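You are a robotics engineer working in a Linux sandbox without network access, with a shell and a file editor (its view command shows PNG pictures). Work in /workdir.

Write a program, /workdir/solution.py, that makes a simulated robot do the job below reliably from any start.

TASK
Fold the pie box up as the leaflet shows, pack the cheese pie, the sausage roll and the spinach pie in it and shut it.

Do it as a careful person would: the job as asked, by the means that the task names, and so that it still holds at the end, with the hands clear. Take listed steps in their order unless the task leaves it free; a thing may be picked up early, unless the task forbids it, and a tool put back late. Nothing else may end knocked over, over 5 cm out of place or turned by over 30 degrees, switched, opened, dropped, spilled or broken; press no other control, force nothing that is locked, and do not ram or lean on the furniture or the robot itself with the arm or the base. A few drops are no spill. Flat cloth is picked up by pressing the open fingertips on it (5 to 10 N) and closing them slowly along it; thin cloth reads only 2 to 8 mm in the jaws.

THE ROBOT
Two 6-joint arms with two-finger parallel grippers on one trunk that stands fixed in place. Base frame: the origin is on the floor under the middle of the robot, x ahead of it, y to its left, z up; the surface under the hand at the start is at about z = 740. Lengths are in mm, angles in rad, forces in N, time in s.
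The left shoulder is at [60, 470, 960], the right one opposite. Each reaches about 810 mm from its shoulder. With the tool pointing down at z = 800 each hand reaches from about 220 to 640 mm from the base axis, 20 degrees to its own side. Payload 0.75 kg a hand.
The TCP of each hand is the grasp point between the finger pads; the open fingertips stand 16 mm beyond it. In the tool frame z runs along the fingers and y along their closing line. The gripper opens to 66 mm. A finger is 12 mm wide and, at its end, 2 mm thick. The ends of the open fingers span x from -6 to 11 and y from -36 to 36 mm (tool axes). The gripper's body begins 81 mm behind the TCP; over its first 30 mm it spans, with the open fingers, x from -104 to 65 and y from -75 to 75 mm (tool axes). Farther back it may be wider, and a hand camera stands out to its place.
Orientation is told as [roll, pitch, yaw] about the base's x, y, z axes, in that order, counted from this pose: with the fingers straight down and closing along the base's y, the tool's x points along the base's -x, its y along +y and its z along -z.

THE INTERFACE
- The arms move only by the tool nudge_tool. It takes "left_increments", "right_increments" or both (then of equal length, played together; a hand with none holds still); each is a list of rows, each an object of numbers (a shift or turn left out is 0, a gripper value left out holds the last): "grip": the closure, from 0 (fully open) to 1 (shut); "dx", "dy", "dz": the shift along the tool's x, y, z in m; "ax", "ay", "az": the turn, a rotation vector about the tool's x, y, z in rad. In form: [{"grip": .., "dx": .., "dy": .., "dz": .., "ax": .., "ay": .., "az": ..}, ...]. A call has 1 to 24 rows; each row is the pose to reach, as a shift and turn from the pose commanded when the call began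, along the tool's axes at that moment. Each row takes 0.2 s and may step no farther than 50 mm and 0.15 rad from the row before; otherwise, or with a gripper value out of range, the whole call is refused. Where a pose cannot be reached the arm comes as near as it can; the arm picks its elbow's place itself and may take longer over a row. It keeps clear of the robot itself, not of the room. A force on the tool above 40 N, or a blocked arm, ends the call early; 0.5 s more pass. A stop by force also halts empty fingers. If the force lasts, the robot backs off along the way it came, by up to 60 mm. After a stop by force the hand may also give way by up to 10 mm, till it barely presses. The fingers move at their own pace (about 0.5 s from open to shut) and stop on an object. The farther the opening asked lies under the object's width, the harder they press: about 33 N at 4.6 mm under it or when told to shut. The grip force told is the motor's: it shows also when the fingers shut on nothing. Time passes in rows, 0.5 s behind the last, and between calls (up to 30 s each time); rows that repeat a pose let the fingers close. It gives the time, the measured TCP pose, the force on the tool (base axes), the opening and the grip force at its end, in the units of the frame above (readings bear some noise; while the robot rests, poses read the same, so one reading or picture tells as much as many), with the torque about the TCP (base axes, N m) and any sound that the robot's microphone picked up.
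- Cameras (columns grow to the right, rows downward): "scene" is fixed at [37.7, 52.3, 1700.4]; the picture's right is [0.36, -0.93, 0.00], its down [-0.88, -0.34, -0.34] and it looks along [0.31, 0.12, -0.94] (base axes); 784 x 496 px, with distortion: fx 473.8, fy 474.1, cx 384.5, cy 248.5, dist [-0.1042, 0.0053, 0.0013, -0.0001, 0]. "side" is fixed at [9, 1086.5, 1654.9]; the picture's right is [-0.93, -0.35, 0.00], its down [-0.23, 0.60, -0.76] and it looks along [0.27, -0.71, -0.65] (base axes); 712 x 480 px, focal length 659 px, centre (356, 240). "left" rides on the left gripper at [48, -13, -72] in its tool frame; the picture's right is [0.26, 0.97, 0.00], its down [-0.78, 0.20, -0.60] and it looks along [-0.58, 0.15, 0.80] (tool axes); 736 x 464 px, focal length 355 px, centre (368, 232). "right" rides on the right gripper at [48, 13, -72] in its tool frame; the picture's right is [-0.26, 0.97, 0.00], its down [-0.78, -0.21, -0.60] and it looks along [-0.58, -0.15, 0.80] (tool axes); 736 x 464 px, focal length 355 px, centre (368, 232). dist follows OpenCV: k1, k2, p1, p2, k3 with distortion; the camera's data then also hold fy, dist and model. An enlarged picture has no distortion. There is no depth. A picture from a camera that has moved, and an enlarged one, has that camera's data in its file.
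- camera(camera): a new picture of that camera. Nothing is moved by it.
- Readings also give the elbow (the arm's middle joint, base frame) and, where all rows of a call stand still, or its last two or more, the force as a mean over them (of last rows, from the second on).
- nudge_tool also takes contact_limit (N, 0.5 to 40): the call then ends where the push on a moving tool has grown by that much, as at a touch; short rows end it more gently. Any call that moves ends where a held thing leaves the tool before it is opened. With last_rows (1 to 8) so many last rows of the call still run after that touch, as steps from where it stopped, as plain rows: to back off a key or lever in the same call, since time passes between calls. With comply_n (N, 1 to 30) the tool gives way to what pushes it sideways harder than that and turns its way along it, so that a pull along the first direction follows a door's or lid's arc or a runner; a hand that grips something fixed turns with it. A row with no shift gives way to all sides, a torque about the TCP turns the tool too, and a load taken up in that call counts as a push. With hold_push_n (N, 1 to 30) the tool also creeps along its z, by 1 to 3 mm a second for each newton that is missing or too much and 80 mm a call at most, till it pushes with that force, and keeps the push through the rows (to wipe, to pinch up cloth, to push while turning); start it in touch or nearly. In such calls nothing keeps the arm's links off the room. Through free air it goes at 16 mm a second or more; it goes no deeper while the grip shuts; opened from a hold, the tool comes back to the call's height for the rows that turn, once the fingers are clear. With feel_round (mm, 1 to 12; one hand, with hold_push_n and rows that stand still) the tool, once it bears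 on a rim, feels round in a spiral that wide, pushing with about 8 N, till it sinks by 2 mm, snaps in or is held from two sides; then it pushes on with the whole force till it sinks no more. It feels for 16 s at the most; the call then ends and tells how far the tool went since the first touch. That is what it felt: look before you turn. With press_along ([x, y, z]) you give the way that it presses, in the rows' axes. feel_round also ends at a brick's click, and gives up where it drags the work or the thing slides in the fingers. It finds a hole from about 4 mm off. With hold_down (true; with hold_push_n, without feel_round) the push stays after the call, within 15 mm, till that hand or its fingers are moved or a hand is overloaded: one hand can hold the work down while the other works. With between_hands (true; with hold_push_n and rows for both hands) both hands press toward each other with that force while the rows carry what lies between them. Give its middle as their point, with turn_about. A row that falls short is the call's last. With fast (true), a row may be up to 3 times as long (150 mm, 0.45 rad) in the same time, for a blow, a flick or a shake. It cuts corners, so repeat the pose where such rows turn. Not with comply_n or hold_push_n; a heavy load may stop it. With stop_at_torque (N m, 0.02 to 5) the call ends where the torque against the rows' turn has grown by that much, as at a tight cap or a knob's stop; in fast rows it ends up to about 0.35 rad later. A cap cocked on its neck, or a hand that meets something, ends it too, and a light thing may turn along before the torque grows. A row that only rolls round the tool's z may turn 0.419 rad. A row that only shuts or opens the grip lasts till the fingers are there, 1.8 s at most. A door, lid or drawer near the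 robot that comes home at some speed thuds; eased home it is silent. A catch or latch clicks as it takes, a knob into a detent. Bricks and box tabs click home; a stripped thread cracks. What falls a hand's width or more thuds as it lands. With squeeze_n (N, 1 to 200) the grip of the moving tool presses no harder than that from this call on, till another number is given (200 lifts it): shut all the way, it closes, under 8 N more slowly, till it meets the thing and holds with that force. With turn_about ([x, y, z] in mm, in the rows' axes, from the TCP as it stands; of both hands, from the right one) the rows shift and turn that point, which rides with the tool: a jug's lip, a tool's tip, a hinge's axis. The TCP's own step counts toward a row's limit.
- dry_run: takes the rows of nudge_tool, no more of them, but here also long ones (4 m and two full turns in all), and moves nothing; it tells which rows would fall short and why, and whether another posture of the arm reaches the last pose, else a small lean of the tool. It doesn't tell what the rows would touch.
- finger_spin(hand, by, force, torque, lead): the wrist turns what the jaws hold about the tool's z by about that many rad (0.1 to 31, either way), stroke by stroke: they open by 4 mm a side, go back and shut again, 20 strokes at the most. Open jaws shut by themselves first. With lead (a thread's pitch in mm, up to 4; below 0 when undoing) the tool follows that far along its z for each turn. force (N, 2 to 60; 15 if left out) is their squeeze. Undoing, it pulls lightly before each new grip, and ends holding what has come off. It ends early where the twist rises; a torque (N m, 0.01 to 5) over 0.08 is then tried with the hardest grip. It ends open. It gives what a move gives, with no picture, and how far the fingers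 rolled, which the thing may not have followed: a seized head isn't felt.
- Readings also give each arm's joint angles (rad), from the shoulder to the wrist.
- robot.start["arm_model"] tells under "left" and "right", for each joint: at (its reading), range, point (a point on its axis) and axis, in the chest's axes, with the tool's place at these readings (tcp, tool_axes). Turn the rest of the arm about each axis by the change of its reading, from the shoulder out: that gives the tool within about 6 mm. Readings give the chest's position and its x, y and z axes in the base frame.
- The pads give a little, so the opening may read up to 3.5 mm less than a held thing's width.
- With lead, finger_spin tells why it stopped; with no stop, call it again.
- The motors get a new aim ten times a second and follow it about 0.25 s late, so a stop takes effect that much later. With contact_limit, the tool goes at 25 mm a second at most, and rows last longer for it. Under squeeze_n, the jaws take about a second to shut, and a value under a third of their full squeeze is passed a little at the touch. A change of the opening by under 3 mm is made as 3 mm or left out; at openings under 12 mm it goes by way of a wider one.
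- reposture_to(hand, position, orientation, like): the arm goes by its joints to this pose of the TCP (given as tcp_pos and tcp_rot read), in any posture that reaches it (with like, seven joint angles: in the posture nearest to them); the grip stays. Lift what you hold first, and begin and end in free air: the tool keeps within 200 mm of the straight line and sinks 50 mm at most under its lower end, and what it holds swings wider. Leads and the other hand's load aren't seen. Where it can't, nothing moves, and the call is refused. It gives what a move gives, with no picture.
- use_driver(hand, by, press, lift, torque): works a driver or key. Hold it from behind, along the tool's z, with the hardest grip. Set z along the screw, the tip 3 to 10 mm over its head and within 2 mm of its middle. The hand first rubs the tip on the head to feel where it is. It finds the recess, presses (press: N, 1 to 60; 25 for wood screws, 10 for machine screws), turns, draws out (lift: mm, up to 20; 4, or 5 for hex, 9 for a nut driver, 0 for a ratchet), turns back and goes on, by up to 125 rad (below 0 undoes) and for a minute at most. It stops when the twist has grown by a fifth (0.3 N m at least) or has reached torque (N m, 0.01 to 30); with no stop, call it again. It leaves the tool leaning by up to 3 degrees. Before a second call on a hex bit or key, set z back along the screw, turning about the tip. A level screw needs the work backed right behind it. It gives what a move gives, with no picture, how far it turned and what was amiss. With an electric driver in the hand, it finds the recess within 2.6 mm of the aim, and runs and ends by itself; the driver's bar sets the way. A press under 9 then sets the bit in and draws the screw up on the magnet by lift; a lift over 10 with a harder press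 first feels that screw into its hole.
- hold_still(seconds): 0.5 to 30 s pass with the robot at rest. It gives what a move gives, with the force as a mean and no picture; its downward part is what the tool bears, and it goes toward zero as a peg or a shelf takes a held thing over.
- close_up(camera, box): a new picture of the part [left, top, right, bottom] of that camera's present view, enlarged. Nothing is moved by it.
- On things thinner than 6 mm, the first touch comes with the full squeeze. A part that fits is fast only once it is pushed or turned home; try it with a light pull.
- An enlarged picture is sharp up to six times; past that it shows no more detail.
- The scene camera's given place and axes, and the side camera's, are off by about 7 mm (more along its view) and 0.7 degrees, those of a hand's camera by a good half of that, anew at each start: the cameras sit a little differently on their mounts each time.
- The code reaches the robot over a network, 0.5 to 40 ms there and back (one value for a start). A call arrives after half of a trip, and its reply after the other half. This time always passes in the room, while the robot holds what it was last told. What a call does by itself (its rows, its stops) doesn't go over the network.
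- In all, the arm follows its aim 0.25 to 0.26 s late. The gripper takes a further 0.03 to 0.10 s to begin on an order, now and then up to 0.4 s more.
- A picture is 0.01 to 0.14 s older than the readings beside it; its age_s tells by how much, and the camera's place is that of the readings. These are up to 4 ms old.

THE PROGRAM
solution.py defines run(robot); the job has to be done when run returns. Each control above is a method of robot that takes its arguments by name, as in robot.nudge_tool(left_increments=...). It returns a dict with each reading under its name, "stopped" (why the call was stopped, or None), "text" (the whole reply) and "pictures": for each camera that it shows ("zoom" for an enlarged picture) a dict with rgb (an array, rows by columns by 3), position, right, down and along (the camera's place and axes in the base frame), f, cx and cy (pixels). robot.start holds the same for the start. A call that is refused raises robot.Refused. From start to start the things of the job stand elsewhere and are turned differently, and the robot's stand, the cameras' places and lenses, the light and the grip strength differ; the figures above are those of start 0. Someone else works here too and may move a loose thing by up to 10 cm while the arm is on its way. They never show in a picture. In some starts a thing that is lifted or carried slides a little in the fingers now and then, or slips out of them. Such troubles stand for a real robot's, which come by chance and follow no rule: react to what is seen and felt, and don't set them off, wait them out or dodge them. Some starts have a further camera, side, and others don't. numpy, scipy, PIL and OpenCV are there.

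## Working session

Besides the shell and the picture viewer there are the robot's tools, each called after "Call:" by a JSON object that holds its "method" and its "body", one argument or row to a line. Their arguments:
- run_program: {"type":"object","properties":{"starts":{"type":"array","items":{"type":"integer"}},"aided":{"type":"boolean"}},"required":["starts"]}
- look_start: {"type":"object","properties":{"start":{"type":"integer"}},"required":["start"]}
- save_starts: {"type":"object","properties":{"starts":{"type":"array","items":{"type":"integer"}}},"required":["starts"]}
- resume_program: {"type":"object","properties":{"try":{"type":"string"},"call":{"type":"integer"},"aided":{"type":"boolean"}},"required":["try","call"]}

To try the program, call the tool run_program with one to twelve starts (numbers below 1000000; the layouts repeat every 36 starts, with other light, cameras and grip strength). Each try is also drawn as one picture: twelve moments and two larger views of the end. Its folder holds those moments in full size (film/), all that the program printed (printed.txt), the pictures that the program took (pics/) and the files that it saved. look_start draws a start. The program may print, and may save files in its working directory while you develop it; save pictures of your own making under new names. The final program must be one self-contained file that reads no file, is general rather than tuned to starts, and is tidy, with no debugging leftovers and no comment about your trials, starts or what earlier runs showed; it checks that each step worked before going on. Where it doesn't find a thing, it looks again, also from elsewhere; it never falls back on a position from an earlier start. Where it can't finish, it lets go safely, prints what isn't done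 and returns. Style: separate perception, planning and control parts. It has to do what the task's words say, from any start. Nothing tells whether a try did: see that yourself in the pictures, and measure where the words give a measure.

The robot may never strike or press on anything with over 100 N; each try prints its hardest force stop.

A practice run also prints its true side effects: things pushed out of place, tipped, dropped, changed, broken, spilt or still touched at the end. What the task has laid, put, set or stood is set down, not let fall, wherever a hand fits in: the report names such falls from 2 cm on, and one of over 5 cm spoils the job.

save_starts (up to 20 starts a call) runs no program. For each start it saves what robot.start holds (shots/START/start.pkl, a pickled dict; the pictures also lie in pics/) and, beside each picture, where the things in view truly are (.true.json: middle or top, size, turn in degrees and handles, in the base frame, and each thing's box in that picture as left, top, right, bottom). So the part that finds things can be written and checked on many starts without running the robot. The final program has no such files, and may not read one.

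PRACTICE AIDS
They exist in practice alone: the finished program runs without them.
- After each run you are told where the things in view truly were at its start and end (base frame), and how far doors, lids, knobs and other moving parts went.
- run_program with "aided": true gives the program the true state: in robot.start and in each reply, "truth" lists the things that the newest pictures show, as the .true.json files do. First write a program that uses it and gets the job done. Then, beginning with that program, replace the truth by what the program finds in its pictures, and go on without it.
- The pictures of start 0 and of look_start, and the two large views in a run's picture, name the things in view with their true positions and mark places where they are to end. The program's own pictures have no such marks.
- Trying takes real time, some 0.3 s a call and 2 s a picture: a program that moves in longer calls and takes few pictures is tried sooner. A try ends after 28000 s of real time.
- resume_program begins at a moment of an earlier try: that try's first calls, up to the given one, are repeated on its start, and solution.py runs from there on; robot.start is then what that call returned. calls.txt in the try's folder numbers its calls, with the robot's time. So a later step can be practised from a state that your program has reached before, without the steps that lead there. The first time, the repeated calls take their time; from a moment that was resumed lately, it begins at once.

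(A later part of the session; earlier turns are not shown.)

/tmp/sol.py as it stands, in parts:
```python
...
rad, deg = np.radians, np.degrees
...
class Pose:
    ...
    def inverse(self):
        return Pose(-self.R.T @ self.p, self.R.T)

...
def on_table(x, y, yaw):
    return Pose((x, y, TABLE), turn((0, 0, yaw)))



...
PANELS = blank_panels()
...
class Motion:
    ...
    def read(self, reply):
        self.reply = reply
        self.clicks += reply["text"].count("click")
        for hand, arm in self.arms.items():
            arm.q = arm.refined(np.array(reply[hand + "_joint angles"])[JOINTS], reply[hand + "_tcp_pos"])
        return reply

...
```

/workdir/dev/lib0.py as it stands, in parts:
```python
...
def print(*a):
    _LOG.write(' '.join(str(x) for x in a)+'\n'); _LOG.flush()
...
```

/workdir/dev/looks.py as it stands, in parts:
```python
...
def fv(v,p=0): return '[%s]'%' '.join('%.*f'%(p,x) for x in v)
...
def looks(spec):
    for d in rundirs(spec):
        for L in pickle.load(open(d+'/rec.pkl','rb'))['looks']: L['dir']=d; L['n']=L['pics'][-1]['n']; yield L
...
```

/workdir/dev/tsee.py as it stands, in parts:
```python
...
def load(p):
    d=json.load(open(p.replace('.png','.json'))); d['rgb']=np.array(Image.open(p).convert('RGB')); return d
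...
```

```bash
cd /workdir; cat src/h_moves.py; cat dev/hook.py; cat dev/looks.py; cat dev/showlook.py
```

```text
class Stroke:
    """A path for one hand in the frame of the box. make turns a key into a tool pose and an opening of the jaws.

    The first leg holds only the start; each further leg leads on to the next key in short steps.
    """

    def __init__(self, hand, make, keys, over=False, stride=10.0):
        self.hand, self.over = hand, over
        keys = np.array(keys, float).reshape(len(keys), -1)
        self.legs = [[make(*keys[0])]]
        for a, b in zip(keys, keys[1:]):
            (start, was), (end, width) = make(*a), make(*b)
            shift, angle = start.gap(end)
            count = 1 + int(max(shift / stride, angle / 0.09, abs(width - was) / 12))
            self.legs.append([make(*(a + (b - a) * (i + 1) / count)) for i in range(count)])
        self.keys = [leg[-1] for leg in self.legs]
        self.start, self.end = self.keys[0][0], self.keys[-1][0]


def fingertip(y):
    return TIP + vec(0, y, 0)


def own_frames(angles):
    return Box(Pose(), angles).frames()


def beside(side, finger=-1, frame=Pose()):
    """Makes poses from keys (u, v, z, lean, tilt, heading, opening) told for the right side; mirrored for the left.

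    The point is that of one fingertip, or with finger 0 the middle between them.
    """
    s = SIDES[side]

    def make(u, v, z, lean, tilt, heading, width):
        if s < 0:
            lean, heading = 180 - lean, 180 - heading
        tip = fingertip(finger * s * width / 2)
        return frame @ tool_pose(vec(s * u, v, z), lean, tilt, lean - 90 - heading, tip), width

    return make


def pinching(hand, grasp, back, width):
    """Brings the open jaws along their own line to a grasp."""
    return Stroke(hand, lambda distance: (grasp @ Pose((0, 0, -distance)), width), [back, 0], stride=15)


def across_card(u, v, pointing, up):
    """A grasp of the flat blank by its faces, the fingers pointing to that azimuth and the tool's y up or down."""
    z, y = vec(np.cos(rad(pointing)), np.sin(rad(pointing)), 0), up * UP
    R = np.stack([np.cross(y, z), y, z], 1)
    return Pose(vec(u, v, 1) - R @ TIP, R)


WALLS = {"back": 1, "front": -1}
EAR_LENGTH = 54.5


def pinning(wall):
    """Sets the right hand's shut fingers on a wall's right ear."""
    def make(z):
        return tool_pose(vec(122, WALLS[wall] * 88, z), 0, 32, 0 if wall == "back" else 180), 0

    return Stroke("right", make, [30, 3], stride=14)


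def prying(wall):
    """Sets a fingertip of the left hand on the table just off the end of a wall's left ear."""
    def make(z):
        return tool_pose(vec(-153, WALLS[wall] * 85, z), 180, 7, 0, fingertip(OPEN / 2)), OPEN

    return Stroke("left", make, [25, 1], stride=12)


def by_the_ear(wall, angle, ear_angle):
    """The tool that holds a wall's left ear."""
    ear = "left %s ear" % wall
    grasp = across_card(-114, 87, -27, -1) if wall == "back" else across_card(-116, -94, 23, 1)
    return own_frames({wall: angle, ear: ear_angle})[ear] @ grasp + 2 * UP


def room_under(wall, angles):
    """How much lower than on the flat blank a finger can pass under a wall's ear."""
    return np.clip(20 * np.sin(rad(angles[wall])), 0, 14)


def ear_is_up(wall, angles):
    return EAR_LENGTH * np.sin(rad(angles["left %s ear" % wall])) + room_under(wall, angles) > 14


def wall_raising(wall, angles):
    """Slips a finger under a wall's left ear, shuts the jaws at the fourth key and rolls the wall upright."""
    s, now = WALLS[wall], angles[wall]
    R = by_the_ear(wall, 0, 45 - 0.38 * now).R
    frame = own_frames({wall: now})[wall] @ Pose(-room_under(wall, angles) * UP)

    def make(share, u, z, angle, ear_angle, width):
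        under = frame @ Pose(vec(u, s * (87 - 0.4 * (u + 117)), z) - R @ fingertip(s * 22), R)
        return under.toward(by_the_ear(wall, angle, ear_angle), share), width

    first = now + 2, 42 - 0.38 * now
    keys = [(0, u, z, *first, 44) for u, z in ((-165, 30), (-160, 7), (-118, 7))]
    keys += [(1, -118, 7, *pair, 0) for pair in (first, (45 + now / 2, 25 - now / 4), (90, 0))]
    return Stroke("left", make, keys, over=True)


def wall_creasing(wall):
    """Rolls the held wall far past upright, so that it stands once it springs back."""
    top = (160, -31) if wall == "back" else (146, -27)
    return Stroke("left", lambda *angles: (by_the_ear(wall, *angles), 0), [(90, 0), (135, -22), top, (106, -3)], over=True)


def front_grip(angle=90, lean=23):
    return pinching("left", own_frames({"front": angle})["front"] @ across_card(-35, -100.5, 90 - lean, -1), 45, 40)


def side_grip(side, lean=24, height=32):
    return pinching(side, beside(side)(88.3, 4, height, -90, lean, -90, 0)[0], 75, 26)


PIVOTS = {"right": vec(-140, 0, 0), "left": vec(91, 0, 0)}


def tipped(side, angle):
    """The box with that side lifted by the angle; a side wall that still lies flat stays on the table."""
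    R = turn((0, -SIDES[side] * rad(angle), 0))
    return Pose(PIVOTS[side] - R @ PIVOTS[side], R)


def back_ear_folding(side, angles):
    """One finger sweeps the back ear in, below the lid's wing. The back wall gives way unless it is locked already."""
    s, ear = SIDES[side], side + " back ear"
    first, last = ((-22, 52, -100, 30), (-28, 50, -100, 30)) if s > 0 else ((-10, 50, -90, 30), (-10, 55, -110, 30))

    def behind(angle, out, up, gap, back=angles["back"]):
        return tuple(own_frames({"back": back, ear: angle})[ear]((s * (88.5 + out), 58.5 + up, 1 - gap)) * (s, 1, 1))

    farthest = behind(157, 43, 25, 3, 66) if s > 0 else behind(150, 42, 32, 3)
    keys = [behind(0, 85, 60, 26) + first, behind(0, 42, 35, 24) + first, behind(0, 42, 34, 3) + first,
            behind(35, 42, 33, 3) + first, behind(70, 42, 32, 3) + first, behind(110, 42, 31, 3) + last,
            farthest + last, (80, 8, 62) + last, (125, -15, 85, -15 if s > 0 else 0, 46, -95, 0)]
    return Stroke(side, beside(side), keys)


def front_ear_folding(side):
    keys = [(140, -82, 85, 0, 42), (130, -80, 28, 0, 42), (126, -38, 28, 0, 42), (103, -19, 28, 0, 44),
            (75, -18, 28, 5, 46), (54, -35, 30, 15, 48), (78, -18, 50, 5, 42), (130, -25, 80, 0, 42)]
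    return Stroke(side, beside(side), [key + (-95, 0) if side == "right" else key[:3] + (12, 38, -90, 0) for key in keys])


def side_raising(side):
    """The open jaws go round the side wall's end like a fork, and the lower finger lifts it upright."""
    leans = (10, 8, 0, -12, -22) if side == "right" else (0, 0, -5, -10, -15)

    def under(radius, angle):
        c, s = np.cos(rad(angle)), np.sin(rad(angle))
        return 90.7 + radius * c + 2 * s, -25 if side == "right" else -25 - angle / 6, radius * s - 1

    keys = [(250, -25, -18, leans[0], 62), (185, -25, -24, leans[0], 62), under(85, 5) + (leans[1], 60),
            under(66, 30) + (leans[2], 54), under(56, 60) + (leans[3], 46), under(54, 89) + (leans[4], 40)]
    keys += [under(*polar) + (leans[3], 46) for polar in ((56, 60), (80, 40), (150, 38), (170, 45))]
    return Stroke(side, beside(side), [key + (90, OPEN) for key in keys])


def back_squaring(angles):
    """Takes the folded right back ear from above and draws the back wall upright by it."""
    ear = "right back ear"
    grasp = own_frames({"back": 90, ear: 90})[ear].inverse() @ beside("right")(88.5, 20, 32, -90, 31, -90, 0)[0]

    def make(back, angle, ear_angle, width):
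        return own_frames({"back": angle, ear: ear_angle})[ear] @ grasp @ Pose((0, 0, -back)), width

    now = angles["back"], angles[ear]
    return Stroke("left", make, [(50, *now, 30), (0, *now, 30), (0, *now, 0), (0, 93, 89, 0)], stride=6)


def side_rolling(side, angles):
    """One finger pushes the side wall upright, rolls its inner half over the ears and ends with the jaws round it.

    A wall that has been rolled before is curled, or stands doubled already, and is met accordingly.
    """
    if side == "right":
        turns = (0, 29, -106), (-10, 32, -97), (-30, 33, -90), (-50, 30, -90), (-70, 26, -90), (-82, 23, -90)
    else:
        turns = (-15, 17, -109), (-22, 19, -101), (-40, 20, -92), (-60, 18, -90), (-80, 16, -90), (-90, 15, -90)
    slope = rad(np.clip(angles[side + " outer"], 38, 50))
    end, height = 90.7 + 133 * np.cos(slope), 133 * np.sin(slope)
    inward = [(42, -8, 70, 3, 56), (50, -2, 42, 4, 45), (60, 0, 22, 5, 34)]
    if angles[side + " top"] < 30:
        keys = [(end + 19, -18, height - 24, 0, 50), (160, -18, height / 2 + 27, 0, 50), (125, -18, 84, 0, 50),
                (92, -15, 95, 1, 55), (52, -12, 96, 2, 56)] + inward
    elif angles[side + " outer"] < 75:
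        keys = [(135, -15, 95, 0, 40), (112, -15, 64, 0, 45), (85, -14, 69, 1, 52), (58, -12, 71, 2, 56)] + inward
    else:
        keys = [(68, 2, 90, 5, 36)]
    return Stroke(side, beside(side), [(u, v, z, *turns[i], width) for u, v, z, i, width in keys + [(68, 2, 13, 5, 26)]])


def side_locking(side, height):
    return beside(side)(87, 4, height, -90, 23 if side == "right" else 15, -90, 0)[0]


class Berth:
    """Where a pastry is set down in the box, and how the tool is held there to keep clear of the walls and the lid.

    The jaws hold a pie from the left and the right, and the roll, which lies across, from the front and the back.
    """

    def __init__(self, name, u, v, above=0):
        self.kind, self.place = PASTRIES[name], vec(u, v, above)
        if name == "sausage roll":
            spin, self.lean, self.sideways = 90, 3, -np.clip(11 + 0.55 * v, 0, 31)
        else:
            spin, self.lean, self.sideways = 0, 7 + 0.45 * max(0, v + 8), -np.sign(u) * np.clip(abs(u) - 28, 0, 20)
        self.turned = turn((0, 0, rad(spin)))
        self.pose = Pose(self.place + 2 * UP, turn((0, 0, rad(spin + 90))))


BERTHS = {"cheese pie": (-37, -14), "sausage roll": (27, 37), "spinach pie": (38, -18)}


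def leaning(height, lean, sideways):
    """The tool with its fingertips over the origin, closing along x, its top leaning toward -y and toward +x."""
    R = turn((0, rad(sideways), 0)) @ tool_pose(vec(0, 0, 0), -90, lean, -90).R
    return Pose(height * UP - R @ TIP, R)


def picking(hand, height, lean, sideways):
    """Comes down on a pastry, in a frame at its middle whose x lies along the closing line."""
    return Stroke(hand, lambda z: (leaning(height + 0.25 * abs(sideways) + z, lean, sideways), OPEN), [60, 20, 0], stride=12)


def placing(hand, berth):
    """Lowers a pastry from over the box's middle to its berth. The last key lets go of it."""
    aside = vec(-0.2 * berth.place[0], -6 - berth.place[1], 0)

    def make(share, above, loose):
        tool = leaning(15 + 0.15 * abs(berth.sideways) + above, berth.lean, berth.sideways)
        return Pose(berth.place + share * aside, berth.turned) @ tool, berth.kind.width + 4 * loose

    return Stroke(hand, make, [(1, 85, 0), (0.1, 22, 0), (0, 0, 0), (0, 0, 1)], stride=12)


def upright_lid(angles):
    """The frame in which the lid stands as it would on an upright back wall."""
    return own_frames(angles)["lid"] @ own_frames({"back": 90})["lid"].inverse()


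def lid_grip(angles):
    return pinching("right", beside("right", frame=upright_lid(angles))(66, 58.5, 103, 0, 66, 180, 0)[0], 85, 40)


def wing_folding(side, angles):
    """One finger sweeps the wing round to the front while the other stays behind the lid.

    A light touch follows, in case the wing has sprung back too far.
    """
    path = [(85, -22, 65, 56), (44, -14, 54, 56), (34, 25, 54, 56), (10, 42, 54, 58), (-15, 41, 54, 56),
            (-32, 30, 54, 40), (-37, 20, 54, 23), (-15, 40, 54, 56), (10, 38, 54, 56), (-9, 36, 54, 56),
            (3, 36, 54, 56), (60, 42, 70, 58)]
    keys = [(83 + out, 58.5 - ahead, 65 + up, 0, 62, 180, width) for out, ahead, up, width in path]
    return Stroke(side, beside(side, 1, upright_lid(angles)), keys)


def tuck_folding(angles):
    """Folds the tuck flap only so far that it stays springy enough to hold the lid shut."""
    path = [(-22, 75, 56), (-14, 38, 56), (20, 40, 56), (42, 18, 58), (45, -5, 58), (40, -22, 52), (45, -5, 58),
            (48, 20, 60), (45, 65, 60)]
    keys = [(30, 58.5 - ahead, 179 + up, 0, 15, 0, width) for ahead, up, width in path]
    return Stroke("left", beside("left", -1, upright_lid(angles)), keys)


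def tuck_grip(hand, angles):
    grasp = across_card(-25, 272.5, -90, -1) if hand == "left" else across_card(25, 272.5, -110, 1)
    return pinching(hand, own_frames(angles)["tuck"] @ grasp, 60, 40)


def shutting(angles):
    """The jaws straddle the lid's edge, one finger on the lid and one on the tuck flap, and steer the flap inside."""
    hinge, upright = own_frames(angles)["lid"]((-10, 122.7, 1)), beside("left")(0, 0, 0, 0, 0, 180, 0)[0].R

    def along(angle):
        return vec(0, -np.sin(rad(angle)), np.cos(rad(angle)))

    def on_lid(lid):
        return hinge + 78.8 * along(lid) + along(lid - 90)

    def on_tuck(lid, tuck):
        return hinge + 113.8 * along(lid) + 29 * along(lid + tuck) + along(lid + tuck - 90)

    def make(u, v, z, pitch, width):
        R = turn((rad(pitch), 0, 0)) @ upright
        return Pose(vec(u, v, z) - R @ TIP, R), width

    def key(point, pitch, width, finger):
        return (*make(*point, pitch, width)[0](fingertip(finger * width / 2)), pitch, width)

    def on_both(lid, tuck):
        span = on_lid(lid) - on_tuck(lid, tuck)
        return key(on_lid(lid), deg(np.arctan2(span[2], span[1])), norm(span), -1)

    now = angles["lid"]
    last = (71, 14, 52), (76, 5, 62), (84, -4, 62), (93, -8, 62)
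    if now > 60:
        keys = [key(on_lid(min(now, 80)) + 30 * UP, 0, 62, -1)]
    else:
        first = on_tuck(now, angles["tuck"])
        keys = [key(point, -5, 60, 1) for point in (first + 30 * UP, first)]
        keys += [key(on_tuck(lid, tuck), -5, 60, 1) for lid, tuck in ((10, 78), (25, 85)) if lid > now]
        keys += [key(on_tuck(max(42, now), 92), -5, 56, 1)]
        keys += [on_both(max(lid, now), tuck) for lid, tuck in ((42, 92), (48, 105), (55, 113), (62, 113), (70, 111))]
    keys += [key(on_lid(lid), pitch, width, -1) for lid, pitch, width in last if lid > min(now, 80)]
    return Stroke("left", make, keys, stride=6)

# ---------------------------------------------------------------- dev hook
import pickle, time, os, traceback
np.set_printoptions(precision=1, suppress=True, linewidth=200)
_LOG=open('log.txt','w')
def log(*a):
    _LOG.write(' '.join(str(x) for x in a)+'\n'); _LOG.flush()
TN={'front wall':'front','back wall':'back','lid':'lid','tuck flap':'tuck'}
for _s in('left','right'): TN.update({_s+' front ear':_s+' front ear',_s+' back ear':_s+' back ear',_s+' outer wall':_s+' outer',_s+' wall top':_s+' top',_s+' inner wall':_s+' inner',_s+' lid wing':_s+' wing'})
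SH={n:{'front':'FW','back':'BW','lid':'LID','tuck':'TK'}.get(n) or ''.join(w[0] for w in n.split()).upper() for n in PANELS}
class T: box=None; ang={}; mid={}; pies={}; n=0; looks=[]; pics=[]; mute=set(); cpu=0
def fv(v): return '[%s]'%' '.join('%.0f'%x for x in v)
def note_truth(r):
    pts={}
    for t in r.get('truth') or []:
        n=t['name']
        if n=='pie box': T.box=on_table(*t['centre'][:2],rad(t['yaw'])); T.tilt=t['tilt']; pts['floor']=t['centre']
        elif n[8:] in TN and n.startswith('pie box'): T.ang[TN[n[8:]]]=t['now']; pts[TN[n[8:]]]=t['centre']
        elif n in PASTRIES or n=='pastry tray': T.pies[n]=t
    if 'floor' in pts and T.tilt>1:
        F=own_frames(T.ang); k=[n for n in pts if n in('floor','front','back','lid','tuck','left outer','right outer','left wing','right wing')]
        mid=lambda n:(PANELS[n].corners.min(0)+PANELS[n].corners.max(0))/2
        A=np.array([F[n](mid(n)) for n in k]); B=np.array([pts[n] for n in k],float)
        if len(k)>3:
            R=Rotation.align_vectors(B-B.mean(0),A-A.mean(0))[0].as_matrix(); T.box=Pose(np.array(pts['floor'])-R@UP,R)
def tbox(): return Box(T.box,T.ang)
def st(b,thr=3.5):
    tl=deg(np.arccos(min(1,b.pose.R[2,2])))
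    return 'box(%.0f,%.0f,%.0f)%s '%(*b.pose.p[:2],deg(b.yaw),' z%.0f tilt%.0f'%(b.pose.p[2]-TABLE,tl) if tl>1 else '')+' '.join('%s=%.0f'%(SH[n],a) for n,a in b.angles.items() if abs(a)>thr and not(n in T.mute and abs(a-90)<4))
def pies():
    return ' '.join('%s%s/%d/%d'%(k[:2],fv(T.box.inverse()(t['centre'])),(t['yaw']-deg(Box(T.box).yaw)+90)%180-90,t['tilt']) for k,t in T.pies.items() if k in PASTRIES and norm(T.box.inverse()(t['centre']))<130)
class Proxy:
    def __init__(s,r): s.r=r; s.start=r.start; s.Refused=r.Refused; note_truth(r.start)
    def __getattr__(s,n):
        def f(**k):
            r=getattr(s.r,n)(**k); T.n+=1; note_truth(r); s.job.trace(n,k,r); return r
        return f
_View=View.__init__
def _view(s,picture,pose,focus,slack=0.0):
    _View(s,picture,pose,focus,slack); s.meta=dict(n=T.n,p=pose.p,R=pose.R,focus=np.array(focus),slack=slack,f=picture['f'],cx=picture['cx'],cy=picture['cy']); T.pics.append(s.meta)
View.__init__=_view
_solve=Fit.solve
def _s(s): T.fit=s; return _solve(s)
Fit.solve=_s
raw=lambda b:(b.pose.p,b.pose.R,dict(b.angles))
class Dev(Job):
    TRIES=2
    def __init__(s,robot):
        p=Proxy(robot); p.job=s; s.trace=lambda *a:None; super().__init__(p); del s.trace; s.last=''
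    def trace(s,n,k,r):
        if n not in('nudge_tool','reposture_to','hold_still'): return
        snd=[l[:110] for l in r['text'].split('\n') if any(x in l for x in('sound','heard','out of reach'))]
        now=st(tbox()) if T.box else ''
        pk=getattr(s,'step','').startswith('pack') and T.pies.get(s.step[9:]) if 'right_increments' in k else None
        if pk:
            a=s.hands.arms['right']; tp=a.pose(np.array(r['right_joint angles'])[JOINTS]); log('    #%d pk w%.0f F%s in tool %s z%.0f yaw%.0f tilt%.0f'%(T.n,r['right_width'],fv(r['right_contact_force']),fv(tp.inverse()(pk['centre'])),pk['centre'][2]-TABLE,pk['yaw'],pk['tilt']),fv(T.box.inverse()(tp(TIP))),pies())
        if now!=s.last or snd or r['stopped']:
            o=[]
            for h in HANDS:
                if h+'_increments' in k:
                    a=s.hands.arms[h]; q=np.array(r[h+'_joint angles'])[JOINTS]; B=T.box or s.box.pose
                    o.append('%s%s w%.0f F%s'%(h[0],fv(B.inverse()(a.pose(q)(TIP))),r[h+'_width'],fv(B.R.T@r[h+'_contact_force'])))
            log('    #%d t%.0f'%(T.n,r['time_s']),*o,now,(r['stopped'] or '')[:90],*snd); s.last=now
    def perceive(s,guesses,pose_doubt,doubts,pivot):
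        box=guesses[0]; T.pics=[]; t=time.process_time(); err=None
        if TRUTH:
            fit=s.eyes.box(guesses,pose_doubt,doubts,pivot); b=fit.box; ag='ag%.2f/%d'%(fit.agreement,fit.matched)
        else:
            ag=''
            try: b=super().perceive(guesses,pose_doubt,doubts,pivot); ag="ag%.2f/%d"%(T.fit.agreement,T.fit.matched)
            except Trouble as e: b=box; err=e
        if T.box:
            tb=tbox(); d=tb.pose.inverse()@b.pose; e=['%s%+.0f'%(SH[n],b.angles[n]-a) for n,a in tb.angles.items() if abs(b.angles[n]-a)>4]
            log('  look #%d v%d %s %.1fs d%s r%s'%(T.n,len(T.pics),ag,time.process_time()-t,fv(d.p),fv(deg(turn_vector(d.R)))),*e,'LOST' if err else '')
        else: log('  look #%d'%T.n,st(b),'LOST' if err else '')
        T.looks.append(dict(pics=list(T.pics),prior=raw(box),pose_doubt=pose_doubt,doubts=doubts,pivot=pivot,truth=raw(tbox()) if T.box else None,step=s.step,got=raw(b),pies=dict(T.pies),arms={h:(a.pose().p,a.pose().R,s.hands.width(h)) for h,a in s.hands.arms.items()},holds=list(s.holds),q={h:a.q.copy() for h,a in s.hands.arms.items()}))
        if err: raise err
        return tbox() if TRUTH else b
    def spot(s,hand,poses):
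        r=super().spot(hand,poses); o=[]
        for name in poses:
            t=T.pies.get(name); p=r.get(name)
            if t and p:
                inb=in_box(s.box.pose.inverse()@p); A,B=(s.box.pose,T.box) if inb else (Pose(),Pose())
                o.append('%s %s %+.0f'%(name[:2],fv((A.inverse()(p.p)-B.inverse()(t['centre']))[:2]),0 if name[1]=='p' else (deg(Box(p).yaw)-t['yaw']+90)%180-90))
            else: o.append(name[:2]+' unseen')
        log('  spot #%d'%T.n,*o); return r
    def inspect_packing(s,hand,name,place):
        super().inspect_packing(hand,name,place); log('  packed',pies() if T.box else '')
    def attempt(s,name,step,creases):
        s.step=name; log('== %s  #%d t%.0f cpu%.0f'%(name,T.n,s.hands.reply['time_s'],time.process_time()),st(tbox()) if T.box else '',pies() if T.box else '')
        if STOP and name.startswith(STOP): raise StopIteration
        def g():
            try: step()
            except Exception as e: log('!! %s: %s'%(name,e),'<'.join(f.name for f in traceback.extract_tb(e.__traceback__)[:0:-1])); raise
        super().attempt(name,g,creases)
        T.mute|={n for n in PANELS if any(n.startswith(x) and 'wing' not in n for x in s.locked)}
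        if name.startswith('find'):
            for h,a in s.hands.arms.items(): log('  cal',h,deg(a.offsets),a.mount.p,a.stand(a.shoulder)-a.shoulder)
            if T.box and s.box: d=T.box.inverse()@s.box.pose; log('  blank err',d.p,deg(turn_vector(d.R)),'leaflet',s.world.leaflet.p,'tray',s.world.tray and s.world.tray.p,list(s.world.pastries))
        s.states=getattr(s,'states',{}); h=s.hands
        s.states[T.n]=pickle.dumps(pack_state((s.world,s.holds,dict(s.tabs),s.surveyed,s.eyes.scene,h.aim,h.goal,h.way,h.sure,{k:(a.offsets,a.mount,a.stand) for k,a in h.arms.items()})))
        pickle.dump(dict(looks=T.looks,states=s.states),open('rec.pkl','wb'))
def pack_state(x):
    if isinstance(x,dict): return {k:pack_state(v) for k,v in x.items()}
    if isinstance(x,(tuple,list)): return type(x)(pack_state(v) for v in x)
    if isinstance(x,(Pose,Box,World,Hold)): return {'__c':type(x).__name__,**pack_state(vars(x))}
    return x
def unpack_state(x):
    if isinstance(x,dict):
        d={k:unpack_state(v) for k,v in x.items() if k!='__c'}
        if '__c' not in x: return d
        o=object.__new__(globals()[x['__c']]); o.__dict__.update(d); return o
    return type(x)(unpack_state(v) for v in x) if isinstance(x,(tuple,list)) else x
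def run(robot):
    j=Dev(robot)
    if STATE:
        h=j.hands; w,j.holds,tabs,j.surveyed,j.eyes.scene,h.aim,h.goal,h.way,h.sure,cal=unpack_state(pickle.loads(STATE[1])); j.world.__dict__.update(vars(w)); T.n=STATE[0]; j.tabs.update(tabs if isinstance(tabs,dict) else dict.fromkeys(tabs,2))
        for k,a in h.arms.items(): a.offsets,a.mount,a.stand=cal[k]
        T.ang=dict(j.angles); j.eyes.table(); j.step='resume'
    try: j.run()
    except StopIteration: pass
    log('END t%.0f cpu%.0f'%(j.hands.reply['time_s'],time.process_time()),st(tbox()) if T.box else '',pies() if T.box else '')
# offline access to recorded looks
exec(open('/workdir/dev/tsee.py').read()); exec(open('/workdir/src/g2_eyes.py').read())
import os
SH={n:{'front':'FW','back':'BW','lid':'LID','tuck':'TK'}.get(n) or ''.join(w[0] for w in n.split()).upper() for n in PANELS}
def fv(v,p=0): return '[%s]'%' '.join('%.*f'%(p,x) for x in v)
def unraw(r): return Box(Pose(r[0],r[1]),r[2])
def rundirs(spec):
    "62 or 62:5"
    r,_,s=str(spec).partition(':'); return sorted(glob.glob('/workdir/runs/%03d_start%s'%(int(r),s or '*')))
def looks(spec):
    for d in rundirs(spec):
        for L in pickle.load(open(d+'/rec.pkl','rb'))['looks']: L['dir']=d; L['n']=L['pics'][-1]['n']; yield L
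def views(L):
    M=picmap(L['dir']); P=[load(M[m['n']]) for m in L['pics']]
    return P,[View(p,Pose(m['p'],m['R']),m['focus'],m['slack']) for p,m in zip(P,L['pics'])]

def picmap(d):
    n=[int(l.split()[0]) for l in open(d+'/calls.txt') if 'close_up' in l]; f=sorted(glob.glob(d+'/pics/*_zoom.png'),key=lambda x:int(os.path.basename(x).split('_')[0]))
    M=dict(zip(n[len(n)-len(f):],f)); want=[m['n'] for L in pickle.load(open(d+'/rec.pkl','rb'))['looks'] for m in L['pics']]
    o=max(range(6),key=lambda o:sum(w+o in M for w in want)); return {k-o:v for k,v in M.items()}
import sys
exec(open('/workdir/dev/looks.py').read())
spec,n=sys.argv[1],int(sys.argv[2])
L=[L for L in looks(spec) if L['n']==n][0]
P,V=views(L); ims=[]
for p,v in zip(P,V):
    im=p['rgb'][...,::-1].copy()
    for key,col in (('got',(0,0,255)),('truth',(0,255,0))):
        if key=='truth' and len(sys.argv)<4: continue
        if not L[key]: continue
        e=Edges(unraw(L[key]),v)
        for px,o in zip(v.project(e.points),e.outer): cv2.circle(im,tuple(np.int32(px)),1,col if o else (255,0,0),-1)
    ims.append(cv2.resize(im,None,fx=700/im.shape[1],fy=700/im.shape[1],interpolation=cv2.INTER_AREA))
H=max(i.shape[0] for i in ims); ims=[np.vstack([i,np.zeros((H-i.shape[0],700,3),np.uint8)]) for i in ims]
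while len(ims)%2 and len(ims)>1: ims.append(ims[0]*0)
cv2.imwrite('/tmp/look.png',np.vstack([np.hstack(ims[i:i+2]) for i in range(0,len(ims),2)]))
```

```bash
cd /workdir; ./ov 73; ./lg 73:3 | head -80; ls runs | tail -30
```

```text
073_start1: Not done: shut the lid
END t889 cpu54 box(369,152,-86) FW=89 BW=91 LID=91 TK=88 LW=92 RW=91 ch[-36 -14 12]/88/0 sa[31 39 13]/0/0 sp[42 -14 12]/-79/0
073_start17: Not done: fold the lid's right wing; shut the lid
END t887 cpu56 box(390,148,-84) FW=90 BW=90 TK=64 LW=91 RW=94 ch[-36 -12 12]/89/0 sa[35 41 13]/0/0 sp[39 -19 12]/-51/0
073_start19: Not done: shut the lid
END t941 cpu58 box(368,159,-85) FW=89 BW=91 LID=92 TK=88 LW=90 RW=89 ch[-39 -14 12]/89/0 sa[25 38 13]/1/0 sp[34 -10 12]/11/0
073_start3: Not done: raise the back wall; raise the front wall; fold the right back ear in; fold the 
!! raise the back wall: stopped in row 11 (left hand): the force on the tool passed its limit at 40 N (the readings are from after the stop); the commanded pose is now the measured one send<drag<slide<raise_wal
!! raise the back wall: stopped in row 8 (left hand): the force on the tool passed its limit at 40 N (the readings are from after the stop); the commanded pose is now the measured one send<drag<slide<raise_wall
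END t151 cpu12 box(299,171,-71)  
073_start4: The box is folded, packed and shut.
END t897 cpu57 box(363,153,-85) FW=90 BW=91 LID=90 TK=90 LW=92 RW=91 ch[-39 -13 12]/89/0 sa[26 39 13]/1/0 sp[37 -18 12]/-35/0
073_start5: The box is folded, packed and shut.
END t870 cpu53 box(378,150,-85) FW=89 BW=91 LID=92 TK=88 LW=94 RW=91 ch[-40 -11 12]/89/0 sa[26 38 13]/0/0 sp[36 -11 12]/-64/0
073_start6: The box is folded, packed and shut.
END t905 cpu55 box(374,153,-85) FW=89 BW=91 LID=92 TK=88 LW=90 RW=89 ch[-35 -15 12]/86/0 sa[31 37 13]/-3/0 sp[39 -17 12]/-12/0
073_start9: The box is folded, packed and shut.
!! raise the back wall: stopped in row 10 (left hand): the force on the tool passed its limit at 44 N (the readings are from after the stop); the commanded pose is now the measured one send<drag<slide<raise_wal
END t1011 cpu122 box(350,160,-85) FW=89 BW=91 LID=91 TK=88 LW=90 RW=92 ch[-36 -14 12]/-90/0 sa[29 38 13]/1/0 sp[38 -13 12]/-15/0
runs/073_start3
== find the things  #0 t0 cpu1 box(343,175,-70)  
  cal left [ 0.2 -0.2  0.1 -0.8 -1.2 -3.4] [-1.1  2.3  8.5] [-1.2  0.5 -1.7]
  cal right [-0.2 -0.2 -0.2  0.6  1.1  1.4] [ 2.2  0.2 -1.4] [ 0.4 -0.7  0.1]
  blank err [-1.1  0.5  0. ] [ 0.   0.  -0.6] leaflet [662.5 210.  740. ] tray [ 380. -162.  740.] ['sausage roll', 'cheese pie', 'spinach pie']
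== raise the back wall  #32 t65 cpu7 box(343,175,-70)  
  look #36 v2 ag0.96/451 0.5s d[-1 1 0] r[-0 -0 -1] 
!! raise the back wall: stopped in row 11 (left hand): the force on the tool passed its limit at 40 N (the readings are from after the stop); the commanded pose is now the measured one send<drag<slide
  look #51 v1 ag0.95/423 0.9s d[-1 -1 0] r[-0 0 -1] 
== raise the back wall  #51 t101 cpu9 box(337,180,-75)  
  look #54 v1 ag0.93/336 0.3s d[-1 -1 0] r[-0 0 -1] 
  look #62 v1 ag0.91/260 0.3s d[-1 -1 0] r[-0 0 -0] 
  look #69 v2 ag0.79/278 0.5s d[-1 -0 0] r[-0 0 -0] 
!! raise the back wall: stopped in row 8 (left hand): the force on the tool passed its limit at 40 N (the readings are from after the stop); the commanded pose is now the measured one send<drag<slide<
  look #84 v1 ag0.93/361 0.8s d[-1 -0 0] r[-0 0 -1] 
END t151 cpu12 box(299,171,-71)  
064_start8
064_start9
065_start1
066_start17
067_start17
067_start5
067_start9
068_start1
069_start10
069_start2
069_start3
069_start4
069_start6
069_start7
070_start11
070_start12
070_start13
070_start14
070_start15
070_start16
071_start16
072_start16
073_start1
073_start17
073_start19
073_start3
073_start4
073_start5
073_start6
073_start9
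```

```bash
cd /workdir; sed -n 28,90p runs/073_start3/calls.txt | cut -c1-260; cat src/e_motion.py
```

```text
28 60.4 s nudge_tool
29 60.4 s close_up
30 64.6 s nudge_tool
31 64.6 s close_up
32 65.9 s close_up
33 71.1 s nudge_tool
34 76.5 s nudge_tool
35 76.5 s close_up
36 76.6 s close_up
37 77.8 s nudge_tool
38 78.5 s nudge_tool
39 79.3 s nudge_tool
40 80.0 s nudge_tool
41 82.4 s nudge_tool
42 85.0 s nudge_tool
43 86.2 s nudge_tool
44 87.3 s nudge_tool
45 88.1 s reposture_to
46 92.7 s nudge_tool
47 93.8 s nudge_tool
48 95.1 s nudge_tool
49 95.9 s reposture_to
50 101.3 s nudge_tool
51 101.3 s close_up
52 107.1 s nudge_tool
53 111.3 s nudge_tool
54 111.4 s close_up
55 112.4 s nudge_tool
56 113.1 s nudge_tool
57 113.9 s nudge_tool
58 114.6 s nudge_tool
59 117.0 s nudge_tool
60 120.0 s nudge_tool
61 120.9 s nudge_tool
62 121.0 s close_up
63 122.3 s reposture_to
64 127.7 s nudge_tool
65 128.7 s nudge_tool
66 129.5 s reposture_to
67 130.4 s nudge_tool
68 130.5 s close_up
69 130.5 s close_up
70 131.7 s nudge_tool
71 132.4 s nudge_tool
72 133.2 s nudge_tool
73 133.9 s nudge_tool
74 136.3 s nudge_tool
75 138.3 s nudge_tool
76 139.4 s nudge_tool
77 140.6 s nudge_tool
78 141.3 s reposture_to
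79 143.8 s nudge_tool
80 144.9 s nudge_tool
81 146.1 s nudge_tool
82 146.9 s reposture_to
83 150.9 s nudge_tool
84 150.9 s close_up


class Trouble(Exception):
    """A step that did not go as planned."""


STIFFNESS = 2.0


class Motion:
    """Moves the arms along paths of true tool poses, making up for the joints' sag and friction."""

    def __init__(self, robot):
        self.robot = robot
        self.arms = {h: Arm(h, robot.start) for h in HANDS}
        self.clicks = 0
        self.read(robot.start)
        self.aim, self.goal, self.way, self.sure = {}, {}, {}, {}
        for hand in HANDS:
            self.forget(hand)
            self.sure[hand] = False

    def read(self, reply):
        self.reply = reply
        self.clicks += reply["text"].count("click")
        for hand, arm in self.arms.items():
            arm.q = arm.refined(np.array(reply[hand + "_joint angles"])[JOINTS], reply[hand + "_tcp_pos"])
        return reply

    def forget(self, hand):
        """Takes the arm's command to be where the arm is."""
        arm = self.arms[hand]
        self.aim[hand], self.goal[hand], self.way[hand] = arm.nominal(arm.q), arm.q.copy(), np.zeros(6)
        self.sure[hand] = False

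    def pose(self, hand):
        return self.arms[hand].pose()

    def meant(self, hand):
        """The pose that the hand was last sent to."""
        return self.arms[hand].pose(self.goal[hand])

    def force(self, hand):
        return np.array(self.reply[hand + "_contact_force"], float)

    def width(self, hand):
        return self.reply[hand + "_width"]

    def postures(self, hand, poses, tip=TIP, slack=0.06, seed=None):
        arm, result = self.arms[hand], [self.goal[hand] if seed is None else seed]
        for pose in poses:
            q = arm.solve(pose, result[-1], tip, slack)
            if q is None:
                raise Trouble("the %s hand cannot reach %s" % (hand, np.round(pose.p)))
            result.append(q)
        return result[1:]

    def command(self, hand, q):
        """The pose to command so that the arm goes on to the posture."""
        arm = self.arms[hand]
        self.way[hand] = np.clip(self.way[hand] + (q - self.goal[hand]) / 0.004, -1, 1)
        self.goal[hand] = q
        low, high = arm.limits.T
        return arm.nominal(np.clip(q - arm.lag(q, self.way[hand]), low + 0.005, high - 0.005))

    def play(self, rows, grip=None, press=None, **options):
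        """Plays rows of joint postures, {hand: [q]}; tells why the call was stopped, if it was."""
        count = max(len(r) for r in rows.values())
        for first in range(0, count, 24):
            request, played = {}, {}
            for hand, postures in rows.items():
                played[hand] = [(self.goal[hand], self.aim[hand])]
                for i in range(first, min(first + 24, count)):
                    q = postures[min(i, len(postures) - 1)]
                    played[hand].append((q, self.within_step(played[hand][-1][1], self.command(hand, q))))
                closures = np.broadcast_to((grip or {}).get(hand), count)[first:]
                request[hand + "_increments"] = [self.row(hand, pose, closure)
                                                 for (_, pose), closure in zip(played[hand][1:], closures)]
                if press is not None:
                    options["press_along"] = (self.aim[hand].R.T @ press).tolist()
            reply = self.read(self.robot.nudge_tool(**request, **options))
            self.follow(played, press, options.get("hold_push_n", 0))
            if reply["stopped"]:
                return reply["stopped"]
        return None

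    def follow(self, played, press, push):
        """Works out where the last call has left the commands."""
        stop = self.reply["stopped"] or ""
        on_line = "lies on the row's line" in stop
        for hand, arm in self.arms.items():
            if "force" in stop and not on_line or hand + " hand out of reach" in self.reply["text"]:
                self.forget(hand)
            elif hand in played:
                now = arm.nominal(arm.q)
                self.aim[hand] = played[hand][-1][1]
                if stop:
                    marks = [pose for _, pose in played[hand]]
                    between = [a.toward(b, s) for a, b in zip(marks, marks[1:]) for s in np.linspace(0, 1, 9)]
                    self.aim[hand] = min(between, key=lambda pose: norm(pose.p - now.p))
                    self.goal[hand], self.sure[hand] = arm.q.copy(), False
                if press is not None:
                    crept = press * ((now.p - arm.nominal(self.goal[hand]).p) @ press)
                    self.aim[hand] += crept + press * push / STIFFNESS
                    q = arm.solve(self.meant(hand) + crept, self.goal[hand], slack=0.3)
                    self.goal[hand], self.sure[hand] = arm.q.copy() if q is None else q, False

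    @staticmethod
    def within_step(start, pose):
        shift, angle = start.gap(pose)
        return start.toward(pose, min(1.0, 49 / max(shift, 1e-9), 0.147 / max(angle, 1e-9)))

    def row(self, hand, pose, grip):
        step = self.aim[hand].inverse() @ pose
        values = np.r_[step.p / 1000, turn_vector(step.R)]
        row = {key: float(v) for key, v in zip(("dx", "dy", "dz", "ax", "ay", "az"), values)}
        if grip is not None:
            row["grip"] = float(grip)
        return row

    def regain(self, hand):
        """In free air: sets the command anew in absolute terms, once it is no longer known exactly."""
        if not self.sure[hand]:
            self.reposture(hand, self.goal[hand])

    def reposture(self, hand, q):
        pose = self.command(hand, q)
        angles = Rotation.from_matrix(pose.R @ FINGERS_DOWN).as_euler("xyz")
        self.read(self.robot.reposture_to(hand=hand, position=pose.p.tolist(), orientation=angles.tolist(),
                                          like=np.insert(q, 2, 0).tolist()))
        self.aim[hand], self.sure[hand] = pose, True

    def line(self, hand, *poses, step=30.0, rest=0, tip=TIP):
        """Postures along straight lines from the present goal through the poses."""
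        path, start = [], self.meant(hand)
        for pose in poses:
            shift, angle = start.gap(pose)
            count = max(1, int(np.ceil(max(shift / step, angle / 0.12))))
            path += [start.toward(pose, (i + 1) / count) for i in range(count)]
            start = pose
        return self.postures(hand, path + [start] * rest, tip)

    def swing(self, hand, *goals):
        """Postures along straight lines in joint space."""
        arm, path = self.arms[hand], []
        start = self.goal[hand]
        for goal in goals:
            marks = [arm.nominal(start + (goal - start) * s) for s in np.linspace(0, 1, 13)]
            gaps = np.array([a.gap(b) for a, b in zip(marks, marks[1:])])
            effort = np.r_[0, np.cumsum(np.maximum(gaps[:, 0] / 38, gaps[:, 1] / 0.125) + 1e-6)]
            count = int(np.ceil(effort[-1]))
            shares = np.interp(np.linspace(0, effort[-1], count + 1)[1:], effort, np.linspace(0, 1, 13))
            path += [start + (goal - start) * s for s in shares]
            start = goal
        return path

    def move(self, hand, *poses, step=30.0, rest=0, grip=None, **options):
        return self.play({hand: self.line(hand, *poses, step=step, rest=rest)}, {hand: grip}, **options)

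    def wait(self, seconds):
        self.read(self.robot.hold_still(seconds=seconds))
```

View /workdir/runs/073_start3/film.png

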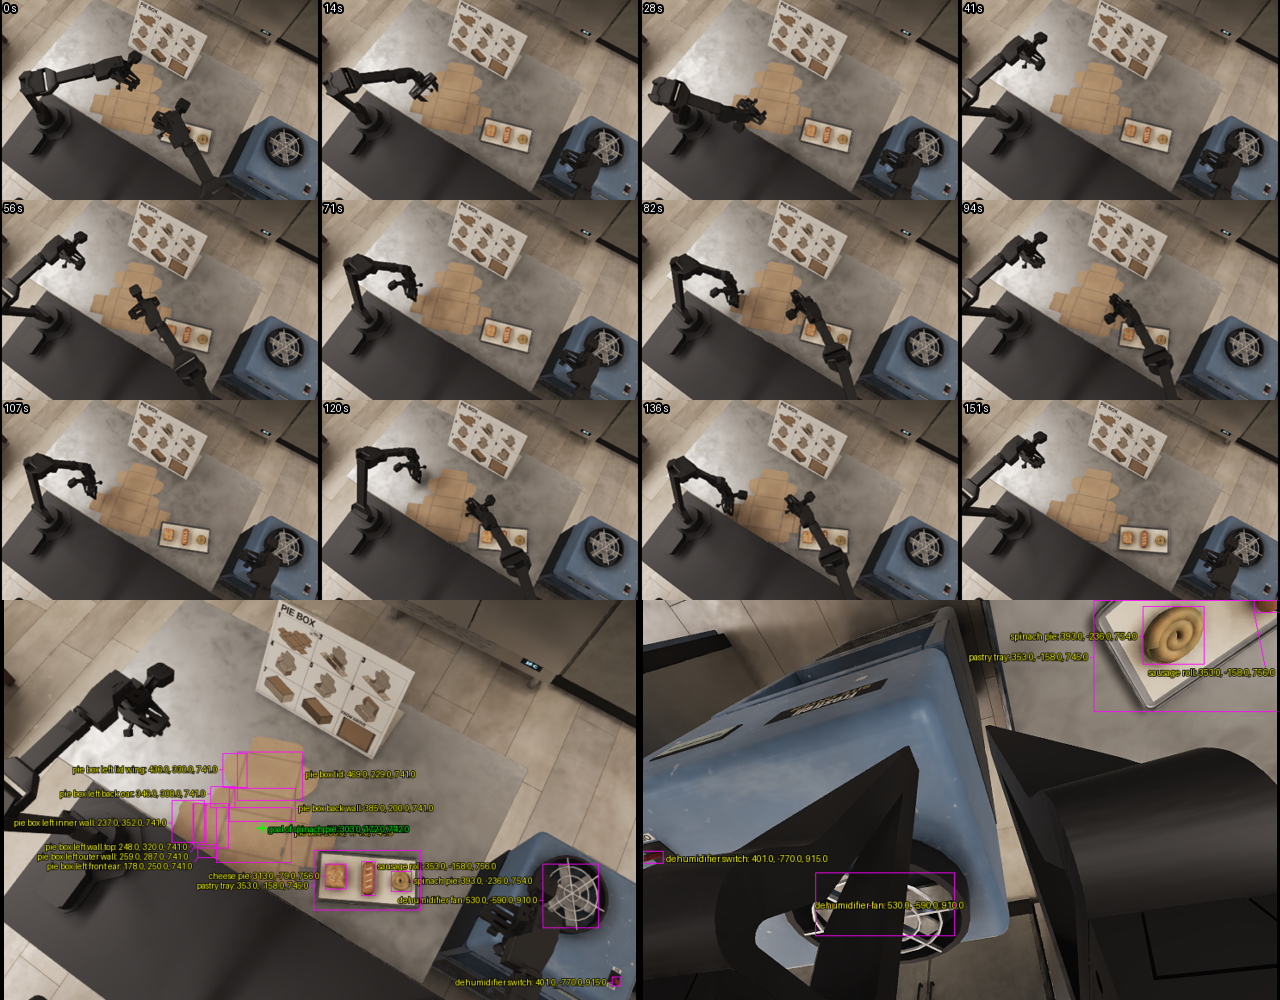

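```bash
cd /workdir; ls shots; cat > /tmp/ov.py <<'E'
exec(open('/workdir/dev/looks.py').read())
import json
for s in sorted(int(x) for x in os.listdir('shots')):
    f=glob.glob('shots/%d/pics/*scene*.true.json'%s)
    if not f: continue
    T=json.load(open(f[0])); T=T if isinstance(T,list) else T.get('things',T)
    D={t['name']:t for t in T}
    if 'pastry tray' not in D: print(s,'no tray'); continue
    b,t=D['pie box'],D['pastry tray']
    B=on_table(*b['centre'][:2],rad(b['yaw'])); Tr=on_table(*t['centre'][:2],rad(t['yaw']))
    pts=np.vstack([B(p.rim) for p in PANELS.values()]); loc=Tr.inverse()(pts)[:,:2]
    sz=np.array(t['size'][:2])/2
    d=(np.abs(loc)-sz).max(1); i=d.argmin()
    print(s,fv(b['centre']),b['yaw'],fv(t['centre']),t['yaw'],t['size'],'tilt',t.get('tilt'),'gap %.0f'%d.min(),fv(B.inverse()(pts[i])[:2]))
E
python3 /tmp/ov.py; grep -n "TRAY_SIZE" src/*.py | head
```

```text
0
1
10
11
12
13
14
15
16
17
18
19
2
3
4
5
6
7
8
9
0 [322 276 741] -76.0 [388 -57 744] -78.0 [140.0, 280.0, 8.0] tilt 0 gap 44 [224 -39]
1 [371 172 741] -96.0 [455 -255 744] 54.0 [140.0, 280.0, 8.0] tilt 0 gap 46 [224 27]
2 [310 160 741] -111.0 [382 -193 744] -175.0 [140.0, 280.0, 8.0] tilt 0 gap 7 [138 198]
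3 [343 175 741] -70.0 [381 -159 745] -163.0 [140.0, 280.0, 8.0] tilt 0 gap -35 [224 -39]
4 [361 217 741] -76.0 [408 -161 744] -85.0 [140.0, 280.0, 8.0] tilt 0 gap 83 [222 -52]
5 [319 163 741] -57.0 [363 -197 744] -124.0 [140.0, 280.0, 8.0] tilt 0 gap 48 [120 -118]
6 [361 111 741] -65.0 [455 -234 744] 106.0 [140.0, 280.0, 8.0] tilt 0 gap 60 [222 -52]
7 no tray
8 no tray
9 no tray
10 [351 91 741] -82.0 [388 -267 744] -109.0 [140.0, 280.0, 8.0] tilt 0 gap 35 [222 -52]
11 [345 310 741] -81.0 [450 -110 744] -70.0 [140.0, 280.0, 8.0] tilt 0 gap 133 [222 52]
12 [372 92 741] -66.0 [422 -263 745] -169.0 [140.0, 280.0, 8.0] tilt 0 gap -10 [222 -52]
13 [361 277 741] -72.0 [354 -155 744] 161.0 [140.0, 280.0, 8.0] tilt 0 gap 62 [222 -52]
14 [307 180 741] -98.0 [459 -136 744] -114.0 [140.0, 280.0, 8.0] tilt 0 gap 15 [220 53]
15 [361 146 741] -85.0 [409 -246 744] 73.0 [140.0, 280.0, 8.0] tilt 0 gap 65 [222 -52]
16 [308 130 741] -88.0 [363 -268 744] -101.0 [140.0, 280.0, 8.0] tilt 0 gap 82 [222 -52]
17 [318 54 741] -116.0 [355 -257 745] -105.0 [140.0, 280.0, 8.0] tilt 1 gap -7 [222 52]
18 no tray
19 [295 202 741] -95.0 [443 -72 744] -75.0 [140.0, 280.0, 8.0] tilt 0 gap 6 [222 52]
src/g_find.py:3:TRAY_SIZE = vec(140, 280)
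src/g_find.py:56:    score, pose = best_match(rim, SEARCHED[0], grid, rounded(*(TRAY_SIZE - 18), 2), rounded(*(TRAY_SIZE - 2), 6), (0, 1),
src/i_plan.py:4:    x, y = TRAY_SIZE / 2 - inset
src/i_plan.py:183:        on_tray = self.world.tray is not None and all(np.abs(self.world.tray.inverse()(pose.p)[:2]) < TRAY_SIZE / 2)
```

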